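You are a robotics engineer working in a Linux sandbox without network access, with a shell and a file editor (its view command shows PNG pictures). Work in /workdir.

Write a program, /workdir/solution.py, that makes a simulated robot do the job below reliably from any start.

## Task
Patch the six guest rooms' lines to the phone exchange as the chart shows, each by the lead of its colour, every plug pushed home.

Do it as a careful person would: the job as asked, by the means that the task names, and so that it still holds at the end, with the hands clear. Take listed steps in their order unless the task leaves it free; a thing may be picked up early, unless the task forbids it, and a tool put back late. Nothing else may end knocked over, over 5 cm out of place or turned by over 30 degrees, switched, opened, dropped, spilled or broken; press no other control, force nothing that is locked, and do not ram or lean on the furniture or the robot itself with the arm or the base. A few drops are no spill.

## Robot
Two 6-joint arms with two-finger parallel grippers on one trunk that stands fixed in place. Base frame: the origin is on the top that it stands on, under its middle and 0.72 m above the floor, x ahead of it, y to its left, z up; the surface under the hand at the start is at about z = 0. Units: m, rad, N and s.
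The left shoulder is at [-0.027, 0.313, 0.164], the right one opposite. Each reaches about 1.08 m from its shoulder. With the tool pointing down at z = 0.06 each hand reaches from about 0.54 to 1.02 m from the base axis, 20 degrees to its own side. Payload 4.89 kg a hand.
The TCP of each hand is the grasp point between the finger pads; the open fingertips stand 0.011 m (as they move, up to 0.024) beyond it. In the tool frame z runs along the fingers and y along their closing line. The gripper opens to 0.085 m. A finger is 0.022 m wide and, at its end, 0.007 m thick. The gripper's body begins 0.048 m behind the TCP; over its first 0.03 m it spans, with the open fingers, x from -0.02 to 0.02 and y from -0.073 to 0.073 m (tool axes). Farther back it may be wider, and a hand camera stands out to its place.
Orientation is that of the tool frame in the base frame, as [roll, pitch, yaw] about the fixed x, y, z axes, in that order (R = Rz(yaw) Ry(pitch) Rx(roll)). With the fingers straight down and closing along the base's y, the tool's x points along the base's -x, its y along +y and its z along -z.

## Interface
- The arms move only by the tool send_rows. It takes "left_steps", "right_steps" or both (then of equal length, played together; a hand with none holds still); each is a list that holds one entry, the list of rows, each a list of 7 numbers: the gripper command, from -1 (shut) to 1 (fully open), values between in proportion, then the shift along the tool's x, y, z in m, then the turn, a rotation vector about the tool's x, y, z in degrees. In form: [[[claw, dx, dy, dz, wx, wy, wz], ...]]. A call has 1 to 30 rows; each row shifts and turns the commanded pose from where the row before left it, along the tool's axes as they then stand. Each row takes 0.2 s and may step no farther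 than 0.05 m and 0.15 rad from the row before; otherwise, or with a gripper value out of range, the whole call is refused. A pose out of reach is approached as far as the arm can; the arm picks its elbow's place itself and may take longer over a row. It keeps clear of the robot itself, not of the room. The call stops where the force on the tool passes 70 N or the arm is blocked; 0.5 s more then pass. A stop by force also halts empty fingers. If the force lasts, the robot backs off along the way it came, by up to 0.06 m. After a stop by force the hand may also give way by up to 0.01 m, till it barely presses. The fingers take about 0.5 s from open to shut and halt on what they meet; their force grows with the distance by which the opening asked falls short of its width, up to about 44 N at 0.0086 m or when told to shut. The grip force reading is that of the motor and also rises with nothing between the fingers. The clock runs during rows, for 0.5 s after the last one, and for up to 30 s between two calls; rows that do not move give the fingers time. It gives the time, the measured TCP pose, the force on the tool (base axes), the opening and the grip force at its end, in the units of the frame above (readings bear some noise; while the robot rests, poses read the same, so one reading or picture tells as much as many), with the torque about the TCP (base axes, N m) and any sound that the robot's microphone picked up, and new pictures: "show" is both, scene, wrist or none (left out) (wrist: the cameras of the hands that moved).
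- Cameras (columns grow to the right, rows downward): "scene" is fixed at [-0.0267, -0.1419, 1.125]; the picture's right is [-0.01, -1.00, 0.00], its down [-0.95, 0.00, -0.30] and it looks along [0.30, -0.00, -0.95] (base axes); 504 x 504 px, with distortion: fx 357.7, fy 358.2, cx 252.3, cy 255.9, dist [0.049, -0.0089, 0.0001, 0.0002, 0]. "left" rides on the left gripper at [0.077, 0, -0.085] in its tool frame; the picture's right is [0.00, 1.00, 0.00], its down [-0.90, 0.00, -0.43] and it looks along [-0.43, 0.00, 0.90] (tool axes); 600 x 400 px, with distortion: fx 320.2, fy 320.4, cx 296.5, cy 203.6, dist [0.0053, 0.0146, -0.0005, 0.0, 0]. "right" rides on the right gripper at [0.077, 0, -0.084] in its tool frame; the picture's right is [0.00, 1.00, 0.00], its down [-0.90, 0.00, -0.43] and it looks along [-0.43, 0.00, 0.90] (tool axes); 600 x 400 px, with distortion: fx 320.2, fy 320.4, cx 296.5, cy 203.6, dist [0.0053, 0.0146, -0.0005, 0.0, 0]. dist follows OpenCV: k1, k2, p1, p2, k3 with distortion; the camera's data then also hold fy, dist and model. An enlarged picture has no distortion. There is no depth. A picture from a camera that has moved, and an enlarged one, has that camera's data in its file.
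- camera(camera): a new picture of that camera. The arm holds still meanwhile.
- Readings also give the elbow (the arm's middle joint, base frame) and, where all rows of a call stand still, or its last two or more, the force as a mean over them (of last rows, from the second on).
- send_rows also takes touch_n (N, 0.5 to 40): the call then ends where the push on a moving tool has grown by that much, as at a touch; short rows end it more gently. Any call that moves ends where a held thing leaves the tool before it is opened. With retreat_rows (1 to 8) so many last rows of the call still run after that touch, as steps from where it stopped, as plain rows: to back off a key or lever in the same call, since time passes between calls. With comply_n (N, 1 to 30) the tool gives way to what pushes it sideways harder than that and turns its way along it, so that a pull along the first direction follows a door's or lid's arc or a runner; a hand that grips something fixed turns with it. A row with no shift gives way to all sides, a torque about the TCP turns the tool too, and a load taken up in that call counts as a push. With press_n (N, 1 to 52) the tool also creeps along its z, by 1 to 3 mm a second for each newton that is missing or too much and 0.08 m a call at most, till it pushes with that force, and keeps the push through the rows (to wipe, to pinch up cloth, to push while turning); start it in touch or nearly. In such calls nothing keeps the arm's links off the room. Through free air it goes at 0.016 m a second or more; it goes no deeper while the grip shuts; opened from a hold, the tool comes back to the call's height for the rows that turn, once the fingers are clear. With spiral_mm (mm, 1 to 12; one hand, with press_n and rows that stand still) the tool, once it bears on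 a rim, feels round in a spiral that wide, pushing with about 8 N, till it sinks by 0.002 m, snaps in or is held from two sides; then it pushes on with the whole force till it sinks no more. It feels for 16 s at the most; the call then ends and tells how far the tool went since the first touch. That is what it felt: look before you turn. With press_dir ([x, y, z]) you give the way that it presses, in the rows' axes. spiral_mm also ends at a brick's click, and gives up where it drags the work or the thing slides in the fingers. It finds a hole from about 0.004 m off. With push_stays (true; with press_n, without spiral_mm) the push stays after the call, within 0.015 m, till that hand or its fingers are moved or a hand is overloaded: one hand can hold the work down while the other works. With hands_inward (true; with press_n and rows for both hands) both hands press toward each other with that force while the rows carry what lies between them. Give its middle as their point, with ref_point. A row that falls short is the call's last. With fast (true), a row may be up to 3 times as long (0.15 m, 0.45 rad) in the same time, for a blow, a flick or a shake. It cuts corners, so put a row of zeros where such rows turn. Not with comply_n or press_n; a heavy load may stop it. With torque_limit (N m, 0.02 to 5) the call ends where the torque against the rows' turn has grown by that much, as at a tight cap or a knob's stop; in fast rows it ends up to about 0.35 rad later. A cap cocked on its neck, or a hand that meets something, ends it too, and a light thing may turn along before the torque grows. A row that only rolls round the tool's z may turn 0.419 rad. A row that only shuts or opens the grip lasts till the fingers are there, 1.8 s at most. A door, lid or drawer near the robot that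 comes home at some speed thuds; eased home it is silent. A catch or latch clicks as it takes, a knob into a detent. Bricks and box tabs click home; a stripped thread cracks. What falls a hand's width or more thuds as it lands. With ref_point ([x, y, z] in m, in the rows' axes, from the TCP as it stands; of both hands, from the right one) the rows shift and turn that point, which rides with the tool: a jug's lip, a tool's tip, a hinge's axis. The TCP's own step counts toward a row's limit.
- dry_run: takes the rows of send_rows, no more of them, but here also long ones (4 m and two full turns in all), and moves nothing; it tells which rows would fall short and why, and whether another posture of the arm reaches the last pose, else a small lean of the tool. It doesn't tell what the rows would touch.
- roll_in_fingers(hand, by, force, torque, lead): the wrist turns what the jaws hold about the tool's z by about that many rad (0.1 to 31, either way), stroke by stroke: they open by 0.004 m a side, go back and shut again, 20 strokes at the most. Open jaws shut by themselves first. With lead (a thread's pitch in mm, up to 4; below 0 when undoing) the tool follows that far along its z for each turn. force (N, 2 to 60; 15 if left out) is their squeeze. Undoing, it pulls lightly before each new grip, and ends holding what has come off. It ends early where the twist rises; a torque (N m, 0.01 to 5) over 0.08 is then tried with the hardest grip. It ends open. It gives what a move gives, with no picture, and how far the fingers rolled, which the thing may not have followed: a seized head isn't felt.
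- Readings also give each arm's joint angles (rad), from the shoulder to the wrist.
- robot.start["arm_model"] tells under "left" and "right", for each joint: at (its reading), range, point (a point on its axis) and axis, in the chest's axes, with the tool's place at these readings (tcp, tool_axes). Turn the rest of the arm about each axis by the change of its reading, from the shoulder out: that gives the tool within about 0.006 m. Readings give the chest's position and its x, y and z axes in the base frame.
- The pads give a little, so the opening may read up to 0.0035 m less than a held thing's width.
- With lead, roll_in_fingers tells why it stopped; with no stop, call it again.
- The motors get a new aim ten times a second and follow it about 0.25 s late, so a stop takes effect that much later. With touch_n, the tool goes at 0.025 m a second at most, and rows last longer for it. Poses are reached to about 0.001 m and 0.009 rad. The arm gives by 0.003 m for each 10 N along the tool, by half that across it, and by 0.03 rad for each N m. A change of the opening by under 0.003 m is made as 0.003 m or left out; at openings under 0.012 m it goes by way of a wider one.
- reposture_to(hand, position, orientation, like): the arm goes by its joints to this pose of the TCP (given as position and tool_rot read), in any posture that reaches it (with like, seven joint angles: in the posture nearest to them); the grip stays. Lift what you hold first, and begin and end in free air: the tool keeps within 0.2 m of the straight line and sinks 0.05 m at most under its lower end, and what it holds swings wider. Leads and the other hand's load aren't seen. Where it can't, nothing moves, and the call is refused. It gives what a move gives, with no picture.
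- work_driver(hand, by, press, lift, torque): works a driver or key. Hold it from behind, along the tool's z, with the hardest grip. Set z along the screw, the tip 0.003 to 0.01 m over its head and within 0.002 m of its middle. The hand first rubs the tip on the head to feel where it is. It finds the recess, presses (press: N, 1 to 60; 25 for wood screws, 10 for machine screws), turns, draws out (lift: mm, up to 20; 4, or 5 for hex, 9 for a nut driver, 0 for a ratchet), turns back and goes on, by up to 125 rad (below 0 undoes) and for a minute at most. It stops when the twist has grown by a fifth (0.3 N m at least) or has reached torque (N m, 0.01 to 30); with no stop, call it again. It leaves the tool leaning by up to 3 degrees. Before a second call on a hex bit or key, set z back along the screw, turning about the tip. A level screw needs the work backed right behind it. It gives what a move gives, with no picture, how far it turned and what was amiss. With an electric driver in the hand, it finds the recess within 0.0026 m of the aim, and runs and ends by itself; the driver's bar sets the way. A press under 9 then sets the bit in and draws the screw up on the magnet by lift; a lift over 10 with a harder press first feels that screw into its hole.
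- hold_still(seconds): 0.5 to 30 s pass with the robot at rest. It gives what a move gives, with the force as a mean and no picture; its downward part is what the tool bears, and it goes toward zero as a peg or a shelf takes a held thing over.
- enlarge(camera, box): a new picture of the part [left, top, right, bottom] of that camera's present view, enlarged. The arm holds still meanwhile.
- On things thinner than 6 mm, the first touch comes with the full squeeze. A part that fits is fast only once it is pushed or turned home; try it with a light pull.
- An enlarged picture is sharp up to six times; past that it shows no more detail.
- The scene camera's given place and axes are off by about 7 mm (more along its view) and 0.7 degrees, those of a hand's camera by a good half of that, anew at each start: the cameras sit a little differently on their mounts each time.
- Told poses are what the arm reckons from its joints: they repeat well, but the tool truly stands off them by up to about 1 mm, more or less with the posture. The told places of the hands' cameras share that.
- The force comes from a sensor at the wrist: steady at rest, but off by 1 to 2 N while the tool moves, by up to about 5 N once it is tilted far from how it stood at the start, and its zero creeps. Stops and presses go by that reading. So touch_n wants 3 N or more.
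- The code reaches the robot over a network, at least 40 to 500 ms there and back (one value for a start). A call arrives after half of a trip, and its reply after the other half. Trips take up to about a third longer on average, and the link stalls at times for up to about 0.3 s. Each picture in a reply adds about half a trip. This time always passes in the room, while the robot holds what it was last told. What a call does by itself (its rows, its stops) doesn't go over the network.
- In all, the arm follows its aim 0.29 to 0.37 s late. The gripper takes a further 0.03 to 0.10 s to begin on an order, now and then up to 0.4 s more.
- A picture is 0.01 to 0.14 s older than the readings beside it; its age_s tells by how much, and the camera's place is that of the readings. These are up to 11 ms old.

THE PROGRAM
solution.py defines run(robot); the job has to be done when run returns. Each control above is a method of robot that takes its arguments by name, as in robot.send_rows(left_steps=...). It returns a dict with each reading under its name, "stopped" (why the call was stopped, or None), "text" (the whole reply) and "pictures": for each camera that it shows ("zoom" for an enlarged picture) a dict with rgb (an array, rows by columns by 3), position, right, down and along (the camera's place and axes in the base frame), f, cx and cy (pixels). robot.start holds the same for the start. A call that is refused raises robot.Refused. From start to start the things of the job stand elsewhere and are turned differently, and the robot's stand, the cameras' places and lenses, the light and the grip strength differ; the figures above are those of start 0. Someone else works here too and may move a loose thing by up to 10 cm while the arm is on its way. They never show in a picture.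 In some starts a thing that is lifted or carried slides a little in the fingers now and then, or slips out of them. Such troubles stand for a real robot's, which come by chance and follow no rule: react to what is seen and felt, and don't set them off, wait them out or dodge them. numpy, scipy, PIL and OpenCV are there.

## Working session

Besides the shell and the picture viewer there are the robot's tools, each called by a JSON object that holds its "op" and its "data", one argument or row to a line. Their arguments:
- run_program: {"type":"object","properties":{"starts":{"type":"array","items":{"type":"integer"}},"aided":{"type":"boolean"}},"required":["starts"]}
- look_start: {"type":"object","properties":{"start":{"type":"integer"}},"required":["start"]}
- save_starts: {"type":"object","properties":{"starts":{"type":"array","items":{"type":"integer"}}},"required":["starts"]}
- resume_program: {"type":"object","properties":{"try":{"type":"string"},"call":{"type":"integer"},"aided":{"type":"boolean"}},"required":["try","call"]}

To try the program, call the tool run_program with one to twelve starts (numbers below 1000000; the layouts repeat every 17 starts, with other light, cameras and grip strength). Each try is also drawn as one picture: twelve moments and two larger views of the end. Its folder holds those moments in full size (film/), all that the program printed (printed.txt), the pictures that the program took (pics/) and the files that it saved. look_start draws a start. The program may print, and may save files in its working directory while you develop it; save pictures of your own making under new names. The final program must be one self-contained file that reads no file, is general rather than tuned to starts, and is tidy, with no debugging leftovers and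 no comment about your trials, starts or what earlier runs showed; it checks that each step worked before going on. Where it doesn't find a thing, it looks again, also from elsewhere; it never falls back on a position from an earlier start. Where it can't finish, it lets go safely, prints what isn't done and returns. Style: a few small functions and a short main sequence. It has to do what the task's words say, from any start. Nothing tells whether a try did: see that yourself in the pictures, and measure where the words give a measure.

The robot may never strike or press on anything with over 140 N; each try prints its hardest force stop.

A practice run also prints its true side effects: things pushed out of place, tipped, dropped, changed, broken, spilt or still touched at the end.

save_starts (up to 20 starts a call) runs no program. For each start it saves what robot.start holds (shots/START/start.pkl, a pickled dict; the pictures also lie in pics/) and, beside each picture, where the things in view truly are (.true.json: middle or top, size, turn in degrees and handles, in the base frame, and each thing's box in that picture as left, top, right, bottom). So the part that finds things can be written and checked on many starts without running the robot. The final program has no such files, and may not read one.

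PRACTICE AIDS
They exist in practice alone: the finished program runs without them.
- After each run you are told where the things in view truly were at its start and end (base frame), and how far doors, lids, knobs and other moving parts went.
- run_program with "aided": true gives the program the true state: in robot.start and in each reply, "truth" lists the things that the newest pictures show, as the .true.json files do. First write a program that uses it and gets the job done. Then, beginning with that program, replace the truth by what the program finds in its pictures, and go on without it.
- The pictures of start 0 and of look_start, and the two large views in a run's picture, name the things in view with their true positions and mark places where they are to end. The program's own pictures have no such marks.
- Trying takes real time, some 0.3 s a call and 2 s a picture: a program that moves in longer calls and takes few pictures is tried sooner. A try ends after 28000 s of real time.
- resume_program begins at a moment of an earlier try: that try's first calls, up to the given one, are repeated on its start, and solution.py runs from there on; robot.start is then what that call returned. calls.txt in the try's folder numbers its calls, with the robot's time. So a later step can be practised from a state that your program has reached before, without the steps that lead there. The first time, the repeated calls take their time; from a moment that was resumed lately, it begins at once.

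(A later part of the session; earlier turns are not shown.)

View /workdir/v/a.png

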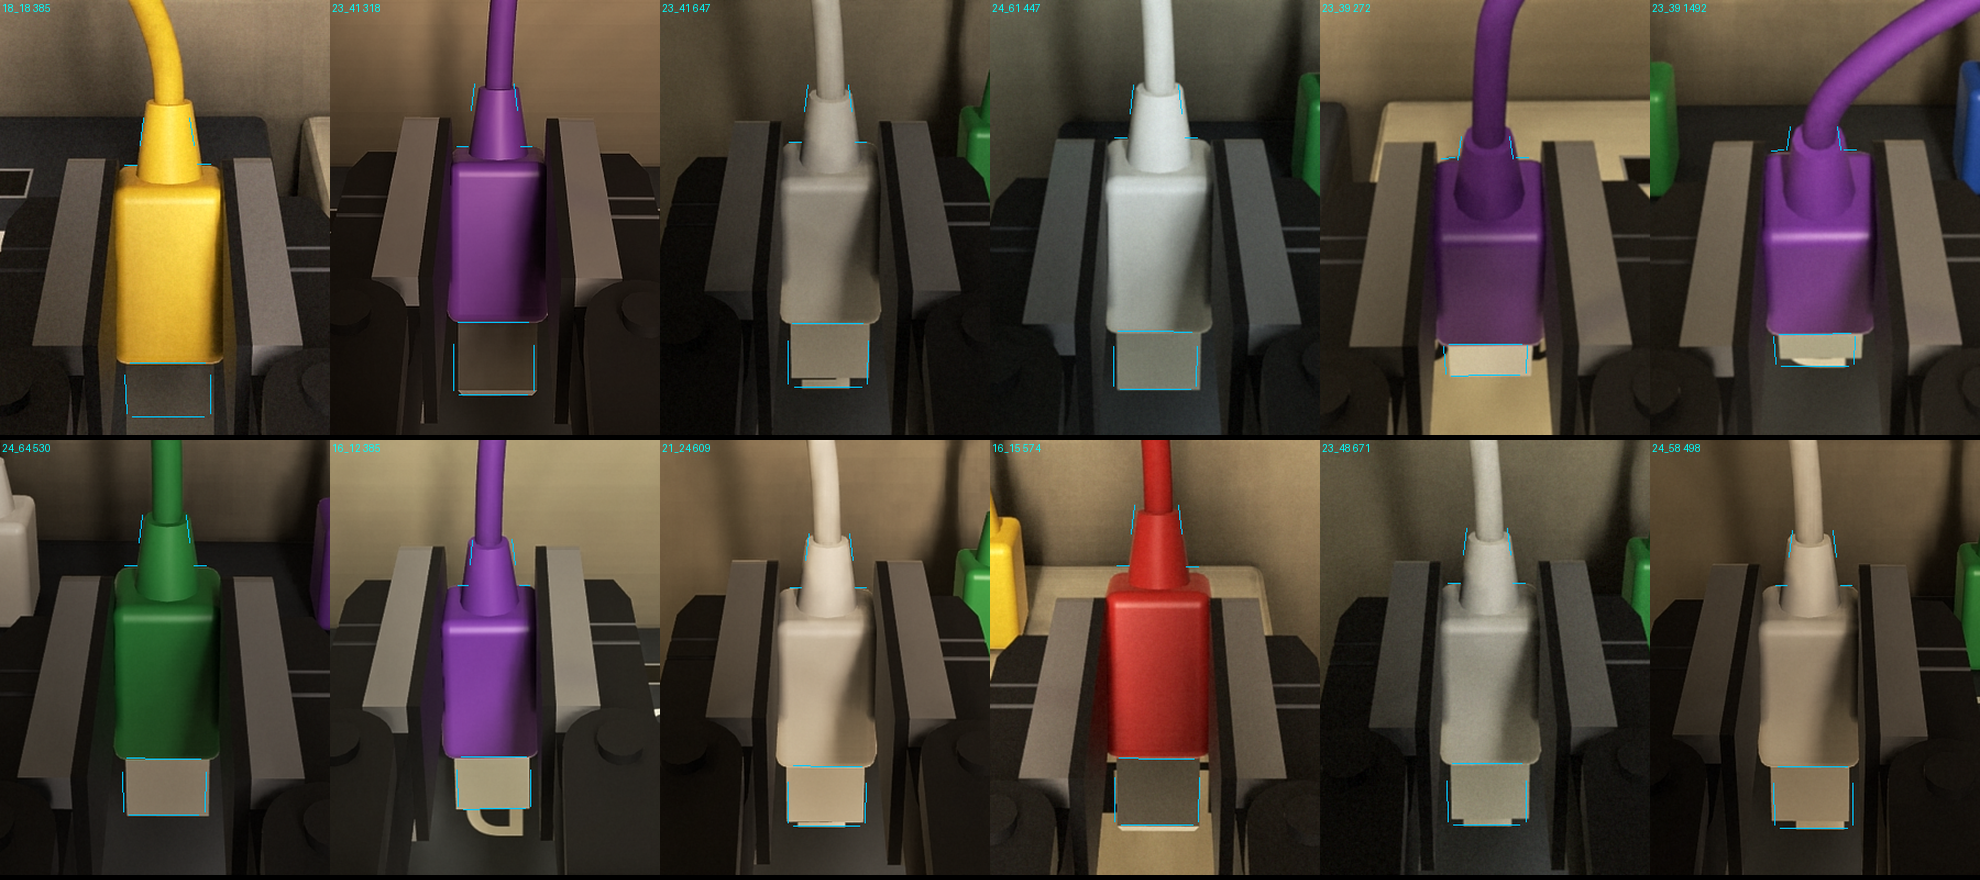

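```bash
cd /workdir && ls && wc -l src/*.py && cat mk.sh && cat src/a_base.py src/b_arm.py
```

```text
cal.pkl
chart.pkl
dev0.py
devlib.py
e1.py
e2.py
e3.py
e4.py
e5.py
e6.py
e7.py
ed.py
held.pkl
ins.sh
lg.py
lg.sh
mk.sh
mont.py
names.py
o0.txt
o1.txt
pics
rs.py
runs
sh.py
shots
solution.py
src
src_v1
src_v2
src_v3
src_v4
src_v5
src_v6
src_v7
src_v8
st.py
start0
sv.py
t1.py
t10.py
t11.py
t12.py
t13.py
t14.py
t15.py
t16.py
t17.py
t18.py
t19.py
t2.py
t20.py
t21.py
t22.py
t23.py
t24.py
t25.py
t26.py
t27.py
t28.py
t29.py
t3.py
t30.py
t31.py
t32.py
t4.py
t5.py
t6.py
t7.py
t8.py
t9.py
v
   99 src/a_base.py
  162 src/b_arm.py
   89 src/c_boxes.py
   43 src/collect.py
   73 src/d_chart.py
   44 src/dev_log.py
  189 src/e_leads.py
   40 src/e_leadz_held.py
  359 src/f_desk.py
  562 src/g_work.py
   23 src/reach.py
 1683 total
cd /workdir; cat src/[a-z]_*.py src/dev_log.py $1 > solution.py; python3 names.py
"""Patch the guest rooms' lines to the phone exchange as the chart shows."""
import contextlib
import functools
import itertools
from dataclasses import dataclass

import cv2
import numpy as np
from scipy import ndimage
from scipy.optimize import least_squares, linear_sum_assignment
from scipy.spatial import ConvexHull
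from scipy.spatial.distance import cdist
from scipy.spatial.transform import Rotation

MM = 0.001


class Trouble(Exception):
    """A step did not work."""


# ---------------------------------------------------------------- poses and pictures

def pose(position=(0, 0, 0), yaw=0.0, pitch=0.0, roll=0.0):
    """A 4 x 4 transform; the angles are in degrees."""
    result = np.eye(4)
    result[:3, :3] = Rotation.from_euler("xyz", [roll, pitch, yaw], degrees=True).as_matrix()
    result[:3, 3] = position
    return result


def shift(x=0.0, y=0.0, z=0.0):
    result = np.eye(4)
    result[:3, 3] = x, y, z
    return result


def inv(frame):
    return np.linalg.inv(frame)


def apply(frame, points):
    return np.asarray(points, float) @ frame[:3, :3].T + frame[:3, 3]


def apart(frame, other):
    return np.linalg.norm(frame[:3, 3] - other[:3, 3])


def yaw_of(frame):
    return np.degrees(np.arctan2(-frame[0, 1], frame[1, 1]))


def wrap(angle):
    return (angle + 180.0) % 360.0 - 180.0


def grid(*axes):
    return np.stack(np.meshgrid(*axes, indexing="ij"), -1)


def sample(image, pixels):
    """Values of an image at a two-dimensional array of pixel positions."""
    return cv2.remap(image, pixels.astype(np.float32), None, cv2.INTER_LINEAR,
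                     borderMode=cv2.BORDER_REPLICATE)


class View:
    """A picture with its camera; `mount` corrects the camera's told pose."""

    def __init__(self, picture, mount):
        self.rgb = np.asarray(picture["rgb"], np.float32)
        self.size = np.array(self.rgb.shape[1::-1])
        self.focal = np.array([picture["f"], picture.get("fy", picture["f"])])
        self.centre = np.array([picture["cx"], picture["cy"]])
        if picture.get("dist") is not None:
            matrix = np.vstack([np.column_stack([np.diag(self.focal), self.centre]), [0, 0, 1]])
            self.rgb = cv2.undistort(self.rgb, matrix, np.asarray(picture["dist"], float))
        axes = np.column_stack([picture["right"], picture["down"], picture["along"]])
        self.told = pose(picture["position"])
        self.told[:3, :3] = Rotation.from_matrix(axes).as_matrix()
        self.frame = self.told @ mount

    def project(self, points):
        local = (np.asarray(points) - self.frame[:3, 3]) @ self.frame[:3, :3]
        return self.centre + self.focal * local[..., :2] / np.maximum(local[..., 2:], 1e-3)

    def shows(self, points, margin=0):
        pixels = self.project(points)
        return np.all((pixels >= margin) & (pixels <= self.size - 1 - margin), -1)

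    def rays(self, pixels):
        flat = (np.asarray(pixels, float) - self.centre) / self.focal
        return np.concatenate([flat, np.ones_like(flat[..., :1])], -1) @ self.frame[:3, :3].T

    def at_height(self, pixels, z):
        """Where the rays through these pixels meet the level plane at height z."""
        rays = self.rays(pixels)
        return self.frame[:3, 3] + rays * (z - self.frame[2, 3]) / np.minimum(rays[..., 2:], -1e-3)


# ---------------------------------------------------------------- the arms

# A hand's frame lies where the fingers hold a plug: x ahead (away from the camera), z up the
# fingers. A "place" is that frame as (x, y, z, yaw, pitch, roll), with the yaw not wrapped.
TOOL_IN_HAND = pose((0, 0, 21 * MM), pitch=180)
FULL_GAP, MOST_ROWS = 85 * MM, 30
WRIST, WRIST_LINK, WRIST_OFFSET = (0, 0, 0.263), 0.1, 0.127
SHOULDER_LEVEL, SHOULDER_OFFSET, UPPER_ARM, FOREARM, LINK_RADIUS = 0.164, 0.138, 0.425, 0.392, 0.06


def frame_of(place):
    return pose(place[:3], *place[3:])


def place_of(frame, near_yaw=0.0):
    roll, pitch, yaw = Rotation.from_matrix(frame[:3, :3]).as_euler("xyz", degrees=True)
    return np.array([*frame[:3, 3], near_yaw + wrap(yaw - near_yaw), pitch, roll])


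def at_level(place, z):
    return np.array([*place[:2], z, *place[3:]])


def twist(vector):
    """The transform of a shift and a rotation vector."""
    result = shift(*vector[:3])
    result[:3, :3] = cv2.Rodrigues(np.array(vector[3:6], float))[0]
    return result


class Arm:
    """One arm with its gripper and camera."""

    def __init__(self, robot, side):
        self.robot, self.side = robot, side
        self.sign = 1 if side == "left" else -1
        self.reply = robot.start
        self.base = np.array(robot.start["arm_model"][side]["point"][0][:2])
        self.gap = FULL_GAP
        self.heard, self.way_back = "", []
        self.mount, self.boxes, self.table_tint = np.eye(4), None, None
        self.aim = place_of(self.frame)
        self.first_view = View(robot.camera(camera=side)["pictures"][side], self.mount)
        self.camera_in_hand = inv(self.frame) @ self.first_view.told

    def read(self, name):
        return np.array(self.reply[f"{self.side}_{name}"])

    @property
    def frame(self):
        tool = pose(self.read("position"), *np.degrees(self.read("tool_rot")[::-1]))
        return tool @ inv(TOOL_IN_HAND)

    def radius(self, frame):
        """How far the wrist stands from the arm's base with the hand at this frame."""
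        return np.linalg.norm(apply(frame, WRIST)[:2] - self.base)

    def heading(self, frame):
        x, y = apply(frame, WRIST)[:2] - self.base
        return np.degrees(np.arctan2(y, x) + self.sign * np.arcsin(min(1, WRIST_OFFSET / np.hypot(x, y))))

    def place_for(self, frame):
        """The frame as a place, with the yaw that keeps the wrist within its range."""
        return place_of(frame, self.heading(frame))

    def joints(self, frame):
        """The arm's corners from shoulder to wrist with the hand at this frame; None if out of reach."""
        plane = pose((*self.base, SHOULDER_LEVEL), self.heading(frame))
        link = np.cross(plane[:3, 1], frame[:3, 2])
        out, side, up = apply(inv(plane), apply(frame, WRIST) - WRIST_LINK * link / np.linalg.norm(link))
        span = np.hypot(out, up)
        if not 0.11 < span < UPPER_ARM + FOREARM - 0.01:
            return None
        lift = np.arctan2(up, out) + np.arccos((UPPER_ARM ** 2 + span ** 2 - FOREARM ** 2) / (2 * UPPER_ARM * span))
        x, y, z = UPPER_ARM * np.cos(lift), -self.sign * SHOULDER_OFFSET, UPPER_ARM * np.sin(lift)
        return apply(plane, [(0, 0, 0), (0, y, 0), (x, y, z), (x, 0, z), (out, 0, up), (out, side, up)])

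    def path(self, places, step, turn, first=None):
        """The way from the present aim or a first place through these places, cut into steps."""
        path = []
        for start, end in zip([self.aim if first is None else first, *places], places):
            change = np.subtract(end, start)
            count = max(1, np.linalg.norm(change[:3]) / step, np.linalg.norm(change[3:]) / turn)
            path += list(np.linspace(start, end, int(np.ceil(count)) + 1)[1:])
        return path

    def rows(self, path):
        rows, tool = [], frame_of(self.aim) @ TOOL_IN_HAND
        for place in path:
            move = inv(tool) @ frame_of(place) @ TOOL_IN_HAND
            way = move[:3, 3].round(4)
            angles = Rotation.from_matrix(move[:3, :3]).as_rotvec(degrees=True).round(2)
            rows.append([2 * float(self.gap) / FULL_GAP - 1, *way.tolist(), *angles.tolist()])
            tool = tool @ twist([*way, *np.radians(angles)])
        return rows

    def can_reach(self, *places):
        paths = [self.path(places, 0.02 * coarse, 8 * coarse) for coarse in (1, 1.5, 2.2, 3.5, 8)]
        rows = self.rows(next((path for path in paths if len(path) <= MOST_ROWS), paths[-1]))
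        try:
            reply = self.robot.dry_run(**{f"{self.side}_steps": [rows]})
        except self.robot.Refused:
            return False
        return "would fall short" not in reply["text"]

    def move(self, *places, step=0.04, turn=6.5, **options):
        """Go through the places; tells whether the last was reached without a stop."""
        path = [self.aim, *self.path(places, step, turn)]
        rows = self.rows(path[1:])
        for first in range(0, len(rows), MOST_ROWS):
            self.reply = self.robot.send_rows(**{f"{self.side}_steps": [rows[first:first + MOST_ROWS]]}, **options)
            self.heard += " ".join(line for line in self.reply["text"].splitlines() if "heard" in line)
            if self.reply["stopped"] or "out of reach" in self.reply["text"]:
                misses = [apart(frame_of(place), self.frame) + abs(wrap(place[3] - yaw_of(self.frame))) * MM for place in path]
                self.way_back = path[np.argmin(misses)::-1]
                self.aim = place_of(self.frame, self.way_back[0][3])
                return False
        self.aim = np.array(places[-1], float)
        return True

    def go(self, *places, **options):
        """A move through free air, after which the reading corrects the aim."""
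        arrived = self.move(*places, **options)
        error = place_of(self.frame, self.aim[3]) - self.aim
        self.aim = self.aim + error * np.where(np.abs(error) > [1.5 * MM] * 3 + [0.8] * 3, 1.0, 0.35)
        return arrived

    def go_back(self, **options):
        """After a stop, ease off and return the way the hand came."""
        way = self.way_back
        self.go(*way[:2], step=5 * MM)
        self.go(*way[2:], way[-1], **options)

    def go_or_return(self, *places, **options):
        arrived = self.go(*places, **options)
        if not arrived:
            self.go_back(**options)
        return arrived

    def set_gap(self, gap):
        self.gap = gap
        self.move(self.aim)

    def viewpoint(self, point, distance, yaw=0.0, pitch=0.0, slant=18.0):
        """The place from which the camera sees a point at `slant` degrees to the fingers."""
        sight = distance * np.array([np.sin(np.radians(slant)), 0, -np.cos(np.radians(slant))])
        offset = self.camera_in_hand[:3, 3] + sight
        return place_of(pose(point, yaw, pitch) @ shift(*-offset), yaw)

    def look(self, points=None):
        """A picture from the hand's camera, enlarged to the given points."""
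        if points is None:
            return View(self.robot.camera(camera=self.side)["pictures"][self.side], self.mount)
        whole = self.first_view
        whole.frame = self.frame @ self.camera_in_hand @ self.mount
        pixels = whole.project(np.reshape(points, (-1, 3)))
        size = whole.size * np.clip(np.max(np.ptp(pixels, axis=0) / whole.size), 0.18, 0.95)
        corner = np.clip((pixels.min(0) + pixels.max(0) - size) / 2, 0, whole.size - size)
        box = [int(round(edge)) for edge in (*corner, *(corner + size))]
        return View(self.robot.enlarge(camera=self.side, box=box)["pictures"]["zoom"], self.mount)
```

```bash
cd /workdir && cat src/c_boxes.py src/d_chart.py
```

```text
# ---------------------------------------------------------------- the two jack boxes

# A box's frame lies on the table under the middle of its face; x points into the jacks.
BOX_WIDTH, BOX_DEPTH, BOX_HEIGHT, BOX_SPACING = 0.222, 0.090, 0.062, 0.234
JACKS = np.array([[0, (2.5 - n) * 36 * MM, 30 * MM] for n in range(6)])
JACK_HALF_SIZE = np.array([6.7, 4.9]) * MM
GUESTS, EXCHANGE = 0, 1


def log_grey(view):
    return np.log(view.rgb.mean(2) + 8)


def detail(image, fine, coarse):
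    image = image.astype(np.float32)
    return cv2.GaussianBlur(image, (0, 0), fine) - cv2.GaussianBlur(image, (0, 0), coarse)


def find_boxes(view):
    """Best match of the pale guest box beside the dark exchange: score and frame between them."""
    cell = 2.5 * MM
    xs, ys = np.arange(0.15, 0.60, cell), np.arange(-0.58, 0.58, cell)
    tx, ty = np.arange(0, BOX_DEPTH + 0.02, cell), np.arange(-0.25, 0.251, cell)
    x, y = tx[:, None], np.abs(np.abs(ty) - BOX_SPACING / 2)
    labels = (np.abs(x - 0.012) < 0.007) & (np.abs(y % 0.036 - 0.018) < np.where(ty > 0, 0.014, 0.006))
    titles = (np.abs(x - 0.051) < 0.006) & (y < 0.077)
    tops = (x < BOX_DEPTH) & (y < BOX_WIDTH / 2)
    template = detail(tops * np.where(ty > 0, 0.7, -0.8) * (1 - 0.9 * (labels | titles)), 1, 4)
    plane, grey, found = grid(xs, ys, [BOX_HEIGHT])[:, :, 0], log_grey(view), []
    for yaw in np.arange(-15, 15.1, 1.0):
        top = detail(sample(grey, view.project(apply(pose(yaw=yaw), plane))), 1, 4)
        _, score, _, (col, row) = cv2.minMaxLoc(cv2.matchTemplate(top, template, cv2.TM_CCOEFF_NORMED))
        found.append((score, pose(yaw=yaw) @ shift(xs[row] - tx[0], ys[col] - ty[0])))
    return max(found, key=lambda item: item[0])


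def peak(scores):
    """The highest score and its (row, column), between the cells."""
    row, col = np.add(np.unravel_index(scores[1:-1, 1:-1].argmax(), np.subtract(scores.shape, 2)), 1)
    lines = np.array([scores[row - 1:row + 2, col], scores[row, col - 1:col + 2]])
    offset = lines @ [-0.5, 0, 0.5] / np.maximum(lines @ [-1, 2, -1], 1e-9)
    return scores[row, col], np.array([row, col]) + np.clip(offset, -1, 1)


def find_jacks(view, box, which, slack):
    """The jacks that show within `slack` of where they are expected, as (number, pixel)."""
    cell = 0.25 * MM
    outside = np.max(np.abs(grid(np.arange(-44, 45), np.arange(-36, 37))) * cell - JACK_HALF_SIZE, -1)
    dark_hole, bright_rim = -1.0 * (outside < 0), (outside < 0.5 * MM) - 1.6 * (outside < -0.5 * MM)
    template = detail(dark_hole if which == GUESTS else bright_rim, 2, 14)
    room = int(slack / cell)
    face = grid([0], np.arange(-44 - room, 45 + room), np.arange(-36 - room, 37 + room))[0] * cell
    grey, matches = log_grey(view), {}
    for number, jack in enumerate(JACKS):
        if view.shows(apply(box, jack), margin=20):
            patch = sample(grey, view.project(apply(box, jack + face)))
            matches[number] = cv2.matchTemplate(detail(patch, 1.5, 14), template, cv2.TM_CCOEFF_NORMED)
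    if len(matches) < 3:
        return []
    votes = sum(cv2.dilate(match.clip(0) ** 2, np.ones((13, 13))) for match in matches.values())
    common = peak(cv2.GaussianBlur(votes, (0, 0), 3))[1]
    near = np.abs(grid(*[np.arange(2 * room + 1)] * 2) - common).max(-1) < 16
    peaks = {number: peak(match * near) for number, match in matches.items()}
    return [(number, view.project(apply(box, JACKS[number] + [0, *(at - room) * cell])))
            for number, (score, at) in peaks.items() if score > 0.7]


def adjust(sightings, middle):
    """The camera's mount and the boxes' frames, beside a rough middle, that best explain the jacks seen."""
    spread = np.array([[5, 5, 5, 7, 7, 7], [12, 12, 0.4, 1.5, 0.1, 20], [3, 3, 0.3, 1.5, 0.1, 10]]) * MM

    def unpack(values):
        mount, both, each = values.reshape(3, 6) * spread
        return twist(mount), [middle @ twist(both) @ shift(y=side * BOX_SPACING / 2) @ twist(side * each)
                              for side in (1, -1)]

    def misfit(values):
        mount, boxes = unpack(values)
        errors = [values]
        for view, which, jacks in sightings:
            view.frame = view.told @ mount
            errors += [(view.project(apply(boxes[which], JACKS[number])) - pixel) / view.focal / 0.0015
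                       for number, pixel in jacks]
        return np.concatenate(errors)

    fit = least_squares(misfit, np.zeros(18), loss="soft_l1", f_scale=2, ftol=1e-4)
    return *unpack(fit.x), np.sqrt(np.sum(fit.fun[18:] ** 2) / max(len(fit.fun) - 18, 1))


# ---------------------------------------------------------------- the chart

# The chart's frame lies on the table under the middle of its lower edge; x of SHEET runs up it.
SHEET = pose((0, 0, 4 * MM), pitch=-60)
CHART_WIDTH, CHART_LENGTH, CHART_DEPTH = 0.42, 0.30, 0.22
CHART_ROWS = 0.052 + 0.034 * np.arange(6)
DIGIT_COLUMN, LETTER_COLUMN = 0.135, -0.143
INKS = {"red": (0.85, 0.2, 0.2), "yellow": (1.0, 0.8, 0.2), "green": (0.2, 0.62, 0.3),
        "blue": (0.15, 0.35, 0.75), "purple": (0.55, 0.22, 0.7), "white": (1.0, 1.0, 1.0)}


def find_chart(view, middle):
    """Best match of the chart's print somewhere behind the boxes: score and frame."""
    cell = 3 * MM
    ups, ys = np.arange(0.03, 0.29, cell), np.arange(-160, 161) * cell
    up, y = ups[:, None], ys[np.abs(ys) < 0.2]
    rows = np.abs(up - CHART_ROWS).min(1, keepdims=True) < 0.012
    columns = (np.abs(y) < 0.102) + 0.6 * (np.abs(y - 0.155) < 0.03) + 0.7 * (np.abs(y - LETTER_COLUMN) < 0.011)
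    template = detail(-(rows * columns + 0.7 * (up > 0.261)), 1, 8)
    paleness, sheet = np.log(view.rgb.min(2) + 20), apply(SHEET, grid(ups, ys, [0])[:, :, 0])

    def match(x, yaw):
        frame = middle @ pose((x, 0, 0), yaw)
        flat = detail(sample(paleness, view.project(apply(frame, sheet))), 1, 8)
        scores = cv2.matchTemplate(flat, template, cv2.TM_CCOEFF_NORMED)[0]
        return scores.max(), x, yaw, frame @ shift(y=ys[scores.argmax()] - y[0])

    best = (0, 0.2, 0)
    for step, count in ((1, 13), (0.25, 4)):
        steps = step * np.arange(-count, count + 1)
        tries = itertools.product(best[1] + 0.01 * steps, best[2] + 3 * steps[np.abs(steps) < 9])
        best = max((match(x, yaw) for x, yaw in tries), key=lambda item: item[0])
    return best[0], best[3]


def glyph(ink):
    """The blot of ink nearest to the middle of a patch, stretched to a standard size."""
    labels, count = ndimage.label(ink > (ink.min() + ink.max()) / 2)
    sizes = ndimage.sum_labels(np.outer(*map(np.hanning, ink.shape)), labels, range(1, count + 1))
    shape = ink[ndimage.find_objects(labels)[np.argmax(sizes)]] if count else ink
    shape = detail(cv2.resize(shape, (24, 32), interpolation=cv2.INTER_AREA), 1.2, 12).ravel()
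    return (shape - shape.mean()) / (shape.std() * np.sqrt(shape.size) + 1e-9)


def assign(likeness, names):
    """One name for each row, each name used once, and the poorest likeness among them."""
    rows, columns = linear_sum_assignment(likeness, maximize=True)
    return [names[column] for column in columns], likeness[rows, columns].min()


def read_chart(view, chart):
    """For each lead's colour its guest jack and its exchange jack; None if the print is unclear."""
    def patches(y, half_width, half_height):
        area = grid(np.linspace(half_height, -half_height, 64), np.linspace(half_width, -half_width, 64), [0])
        return [sample(view.rgb, view.project(apply(chart @ SHEET, area[:, :, 0] + [row, y, 0])))
                for row in CHART_ROWS]

    def read_column(y, half_width, signs, font):
        drawn = [cv2.putText(np.zeros((100, 100), np.uint8), sign, (20, 80), font, 3, 255, 10) for sign in signs]
        seen = [glyph(-patch.mean(2)) for patch in patches(y, half_width, 0.017)]
        return assign(np.inner(seen, [glyph(image.astype(np.float32)) for image in drawn]), range(6))

    inks = [np.median(bar, (0, 1)) / np.median(paper, (0, 1))
            for bar, paper in zip(patches(-0.08, 0.012, 0.006), patches(-0.117, 0.006, 0.006))]
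    colours, colour_fit = assign(1 - cdist(inks, list(INKS.values())), list(INKS))
    rooms, room_fit = read_column(DIGIT_COLUMN - 0.002, 0.0125, "123456", cv2.FONT_HERSHEY_COMPLEX)
    letters, letter_fit = read_column(LETTER_COLUMN, 0.017, "ABCDEF", cv2.FONT_HERSHEY_DUPLEX)
    print('fits', np.round([colour_fit, room_fit, letter_fit], 2), end=' ')  # DEV
    if min(colour_fit, room_fit, letter_fit) > 0.4:
        return dict(zip(colours, zip(rooms, letters)))
    return None
```

```bash
cd /workdir && cat src/e_leads.py src/e_leadz_held.py
```

```text
# ---------------------------------------------------------------- seeing the leads

def block(xs, ys, zs):
    return grid(xs, ys, zs).reshape(-1, 3)


class Solid:
    """A convex obstacle; a coloured one could be mistaken for a lead."""

    def __init__(self, corners, coloured=True):
        hull = ConvexHull(corners)
        self.planes, self.coloured = hull.equations, coloured
        self.points = np.linspace(corners[hull.simplices], corners[np.roll(hull.simplices, 1, 1)], 12).reshape(-1, 3)

    def distance(self, points):
        return (points @ self.planes[:, :3].T + self.planes[:, 3]).max(-1)


def box_solid(box):
    return Solid(apply(box, block([0, BOX_DEPTH], [-BOX_WIDTH / 2 - MM, BOX_WIDTH / 2 + MM], [0, BOX_HEIGHT])), False)


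def chart_solid(chart):
    """The chart with a margin above and the space behind it."""
    sides = [-CHART_WIDTH / 2 - 4 * MM, CHART_WIDTH / 2 + 4 * MM]
    sheet = apply(SHEET, block([-4 * MM, CHART_LENGTH + 0.02], sides, [0]))
    return Solid(apply(chart, [*sheet, *block([CHART_DEPTH], sides, [0, sheet[:, 2].max()])]))


def link_solid(start, end, radius):
    ball = block(*[[-1, -0.4, 0.4, 1]] * 3)
    ball = radius * ball / np.linalg.norm(ball, axis=1, keepdims=True)
    return Solid(np.vstack([start + ball, end + ball]))


def fill_hull(image, pixels, value):
    hull = cv2.convexHull(np.round(np.clip(pixels, -2e4, 2e4) * 16).astype(np.int32))
    return cv2.fillConvexPoly(image, hull, value, cv2.LINE_8, 4)


def ring(x, radius):
    angles = np.radians(np.arange(0, 360, 30))
    return np.column_stack([np.full(12, x), radius * np.cos(angles), radius * np.sin(angles)])


# A plug's frame lies on its axis where the fingers hold it; x points to its nose.
NOSE_TIP, HOME, PLUG_LEVEL = 27.5 * MM, 13 * MM, 7 * MM
BODY = np.vstack([block([-9.3, 14.5], [-7.5, 7.5], [-6, 6]), block([-8.3, 13.5], [-6.5, 6.5], [-7, 7])]) * MM
NOSE = block([14.5, 27.5], [-5.9, 5.9], [-4, 4]) * MM
BOOT = np.vstack([ring(-9, 4.2), ring(-20, 2.8)]) * MM
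STUB = np.vstack([ring(-20, 1.8), ring(-28, 1.8)]) * MM

# Tints are log(red / green) and log(green / blue), less those of the table.
COLOURS = list(INKS)
RED, YELLOW, GREEN, BLUE, PURPLE, WHITE, CARTON, BARE, HIDDEN = range(9)
TINTS = {(0.8, -0.08): RED, (0.48, -0.16): RED, (0.02, 0.7): YELLOW, (-0.65, 0.28): GREEN, (-0.45, 0.08): GREEN,
         (-0.45, -0.7): BLUE, (0.33, -0.78): PURPLE, (0.25, -0.55): PURPLE, (0.15, 0.31): CARTON,
         (0, 0): BARE, (0.05, 0.12): BARE, (-0.1, -0.2): BARE, (-0.42, -0.32): BARE}


def tints(rgb):
    return -np.diff(np.log(rgb + 10), axis=-1)


class Sight:
    """A view in which each pixel is labelled as a lead's colour, carton, bare or hidden."""

    def __init__(self, view, table_tint, solids):
        self.view, self.scale = view, view.focal[0] / view.frame[2, 3]
        rgb = cv2.GaussianBlur(view.rgb, (0, 0), 0.8)
        nearest = cdist((tints(rgb) - table_tint).reshape(-1, 2), list(TINTS)).argmin(1)
        labels = np.uint8(list(TINTS.values()))[nearest].reshape(rgb.shape[:2])
        for solid in solids:
            ahead = solid.points[apply(inv(view.frame), solid.points)[:, 2] > 0.02]
            if len(ahead):
                covered = fill_hull(0 * labels, view.project(ahead), 1) > 0
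                labels[covered & (solid.coloured | (labels >= WHITE))] = HIDDEN
        plain = (labels == BARE) & ~ndimage.binary_dilation(labels < WHITE, iterations=3)
        whiteness = self.whiteness(rgb, plain) * plain
        blue = rgb[..., 2]
        bright = (whiteness > np.where(blue > 235, 0.2, 0.36)) & (blue > np.percentile(blue, 40))
        labels[ndimage.binary_propagation(bright, mask=whiteness > 0.2)] = WHITE
        cores, rims = (cv2.morphologyEx(np.uint8(labels == CARTON), cv2.MORPH_OPEN, self.disc(width)) for width in (0.02, 0.004))
        cartons = rims & cv2.dilate(cores, self.disc(0.03))
        labels[labels == CARTON] = BARE
        for outline in cv2.findContours(cartons, cv2.RETR_EXTERNAL, cv2.CHAIN_APPROX_SIMPLE)[0]:
            labels[(fill_hull(0 * cartons, outline[:, 0], 1) > 0) & (labels >= WHITE)] = CARTON
        self.labels = labels
        self.plugs = [plug for colour in range(len(COLOURS)) for plug in self.find_plugs(colour)]

    def disc(self, width):
        return cv2.getStructuringElement(cv2.MORPH_ELLIPSE, (int(width * self.scale) | 1,) * 2)

    def whiteness(self, rgb, plain):
        """How much brighter and less tan each pixel is than the plain pixels around it."""
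        value = np.log(rgb + 10) @ np.float32([-0.6, 0, 1])
        step = max(1, int(2.5 * MM * self.scale))
        nearest = ndimage.distance_transform_edt(~plain[::step, ::step], return_indices=True)[1]
        around = ndimage.median_filter(value[::step, ::step][tuple(nearest)], 25, mode="nearest")
        return value - cv2.resize(around, value.shape[::-1])

    def label_at(self, points):
        pixels = np.clip(np.round(self.view.project(points)), 0, self.view.size - 1).astype(int)
        return np.where(self.view.shows(points), self.labels[pixels[..., 1], pixels[..., 0]], HIDDEN)

    def missing_cord(self, colour, frame):
        """The share of the stretch behind a plug in which no thin cord shows."""
        behind = self.label_at(apply(frame, grid(np.arange(-42, -25, 4), np.arange(-14, 15), [-2])[:, :, 0] * MM))
        widths = np.sum(behind == colour, axis=1)
        excused = np.any(behind == HIDDEN, axis=1) & (colour != WHITE)
        return np.mean((widths > 9) + (widths == 0) * np.where(excused, 0.4, 1))

    def fit_plug(self, colour, spot, yaws=range(0, 360, 15)):
        """The plug outline that best covers the colour near a spot: score and frame."""
        cell, half, room = 0.6 * MM, 62, 20
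        steps = np.arange(-half - room, half + room + 1) * cell
        area = spot + grid(steps, steps, [0])[:, :, 0]
        labels = self.label_at(area)
        evidence = np.float32(np.where(labels == colour, 1, np.where(labels < BARE, 0, -1)))
        evidence[labels == HIDDEN] = -0.3

        def match(yaw):
            frame = pose(spot, yaw)
            body, boot, stub, nose = [
                fill_hull(np.zeros((2 * half + 1,) * 2, np.uint8), half + (self.view.at_height(
                    self.view.project(apply(frame, part)), spot[2]) - spot)[:, 1::-1] / cell, 1)
                for part in (BODY, BOOT, STUB, NOSE)]
            inside = body | boot | stub
            halo = (cv2.dilate(body | boot, np.ones((11, 11))) > inside) * np.where(nose, colour != WHITE, 1)
            template = np.float32(inside / inside.sum() - halo / halo.sum()) / 2
            score, at = peak(cv2.matchTemplate(evidence, template, cv2.TM_CCORR))
            frame = shift(*(at - room) * cell) @ frame
            return score - 0.3 * self.missing_cord(colour, frame), yaw, frame

        best = max(map(match, yaws), key=lambda item: item[0])
        best = max(map(match, best[1] + np.arange(-10, 11, 2)), key=lambda item: item[0])
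        return Plug(colour, best[2], best[0], self)

    def find_plugs(self, colour):
        """Whatever looks at all like a plug of this colour."""
        cover = cv2.GaussianBlur(np.float32(self.labels == colour), (0, 0), 4 * MM * self.scale)
        blobs, count = ndimage.label((cover > 0.55) & (cover == cv2.dilate(cover, self.disc(0.012))))
        found = [self.fit_plug(colour, self.view.at_height((column, row), PLUG_LEVEL))
                 for row, column in ndimage.maximum_position(cover, blobs, range(1, count + 1))]
        found += [self.fit_plug(colour, apply(plug.frame, (0, side * 0.02, 0))) for plug in found for side in (1, -1)
                  if plug.score > 0.5 and self.label_at(apply(plug.frame, (0, side * 0.016, 0))) == colour]
        return [plug for plug in found if plug.score > 0.35
                and not any(other.score > plug.score and apart(plug.frame, other.frame) < 0.012 for other in found)]

    def find_cord(self, colour):
        """Frames on the table wherever a lead's cord runs straight, with x along it."""
        points = self.view.at_height(np.argwhere(self.labels == colour)[::2, ::-1], 2 * MM)[:, :2]
        for point in points[np.unique(np.round(points / 0.012), axis=0, return_index=True)[1]]:
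            near = points[np.linalg.norm(points - point, axis=1) < 0.014]
            spreads, axes = np.linalg.eigh(np.cov(near.T, bias=True))
            if (0.7 * MM) ** 2 < spreads[0] < (1.9 * MM) ** 2 and spreads[1] > (7 * MM) ** 2:
                yield pose((*near.mean(0), 0), np.degrees(np.arctan2(axes[1, 1], axes[0, 1])))

    def breaks(self, colour):
        """How often a lead passes under another one; white, which fades beside any colour, counts half."""
        mask = np.uint8(self.labels == colour)
        pieces, _ = ndimage.label(mask, np.ones((3, 3)))
        long = [max(mask[area].shape) > 0.02 * self.scale for area in ndimage.find_objects(pieces)]
        mask = np.uint8([False, *long])[pieces]
        others = cv2.dilate(np.uint8((self.labels <= WHITE) & (self.labels != colour)), self.disc(0.005))
        joined, _ = ndimage.label(mask | cv2.dilate(mask, self.disc(0.016)) & others, np.ones((3, 3)))
        return (sum(long) - len(np.unique(joined[mask > 0]))) / (2 if colour == WHITE else 1)


@dataclass(eq=False)
class Plug:
    colour: int
    frame: np.ndarray
    score: float
    sight: Sight

    def in_view(self):
        return bool(self.sight.view.shows(apply(self.frame, [*BODY, *BOOT])).all())

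    @property
    def is_clear(self):
        return bool(self.score > 0.58 and self.in_view)

    def solid(self):
        return Solid(apply(self.frame, [*NOSE, *BODY, *BOOT]))


# ---------------------------------------------------------------- seeing a plug in the fingers

def both_sides(*edges):
    return [np.multiply(edge, [1, side, 1]) for edge in edges for side in (1, -1)]


EDGES_FROM_BEHIND = both_sides(
    [(26.6, 0, 4), (26.6, 5, 4)], [(19, 5.87, 4), (26, 5.87, 4)], [(14.5, 0, 6.6), (14.5, 5, 6.6)],
    [(-8.1, 4.1, -6.6), (-8.1, 5.8, -6.6)], [(-19, 2.9, 0), (-15, 3.4, 0)])
EDGES_FROM_AHEAD = both_sides(
    [(28, 0, 1.5), (28, 4.5, 1.5)], [(26, 0, 4), (26, 5, 4)], [(19, 5.87, 4), (25.5, 5.87, 4)],
    [(15.1, 0, 4), (15.1, 5, 4)], [(-8.1, 4, 6.6), (-8.1, 5.8, 6.6)])


def fit_held_plug(view, expected):
    """How well a plug's edges show near the expected frame, and its shift along x and z and pitch from there."""
    ends = np.array(EDGES_FROM_BEHIND if (inv(expected) @ view.frame)[0, 3] < 0 else EDGES_FROM_AHEAD) * MM
    x, y, z = np.linspace(ends[:, 0], ends[:, 1], 8).T
    lengthwise = ends[:, 0, 0] != ends[:, 1, 0]

    def contrast(moves, blur):
        dx, dy, dz, pitch = (moves * [MM, MM, MM, np.pi / 180]).T[..., None, None]
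        points = [dx + x * np.cos(pitch) + z * np.sin(pitch), dy + y, dz + z * np.cos(pitch) - x * np.sin(pitch)]
        pixels = view.project(apply(expected, np.stack(points, -1))).reshape(len(moves), -1, 2)
        slopes = np.gradient(cv2.GaussianBlur(np.sqrt(view.rgb), (0, 0), blur) * blur, axis=(0, 1))
        down, across = (np.linalg.norm(sample(slope, pixels).reshape(-1, *x.shape, 3).mean(2), axis=2) for slope in slopes)
        return np.log(0.03 + np.where(lengthwise, across, down)).mean(1)

    def search(around, steps, counts, blur):
        tries = grid(*[step * np.arange(-count, count + 1) for step, count in zip(steps, counts)]).reshape(-1, 4)
        moves = around + tries
        scores = contrast(moves, blur) - 0.1 * np.linalg.norm(moves / [3, 2, 3, 6], axis=1)
        return scores.max(), moves[scores.argmax()]

    _, move = search(0, (0.5, 1, 1, 2), (14, 1, 7, 10), 3.5)
    _, move = search(move, (0.25, 0.2, 0.5, 0.7), (12, 3, 6, 5), 1.8)
    score, move = search(move, (0.1, 0.1, 0.2, 0.3), (12, 2, 5, 5), 1.3)
    return score, move[0] * MM, move[2] * MM, move[3]
```

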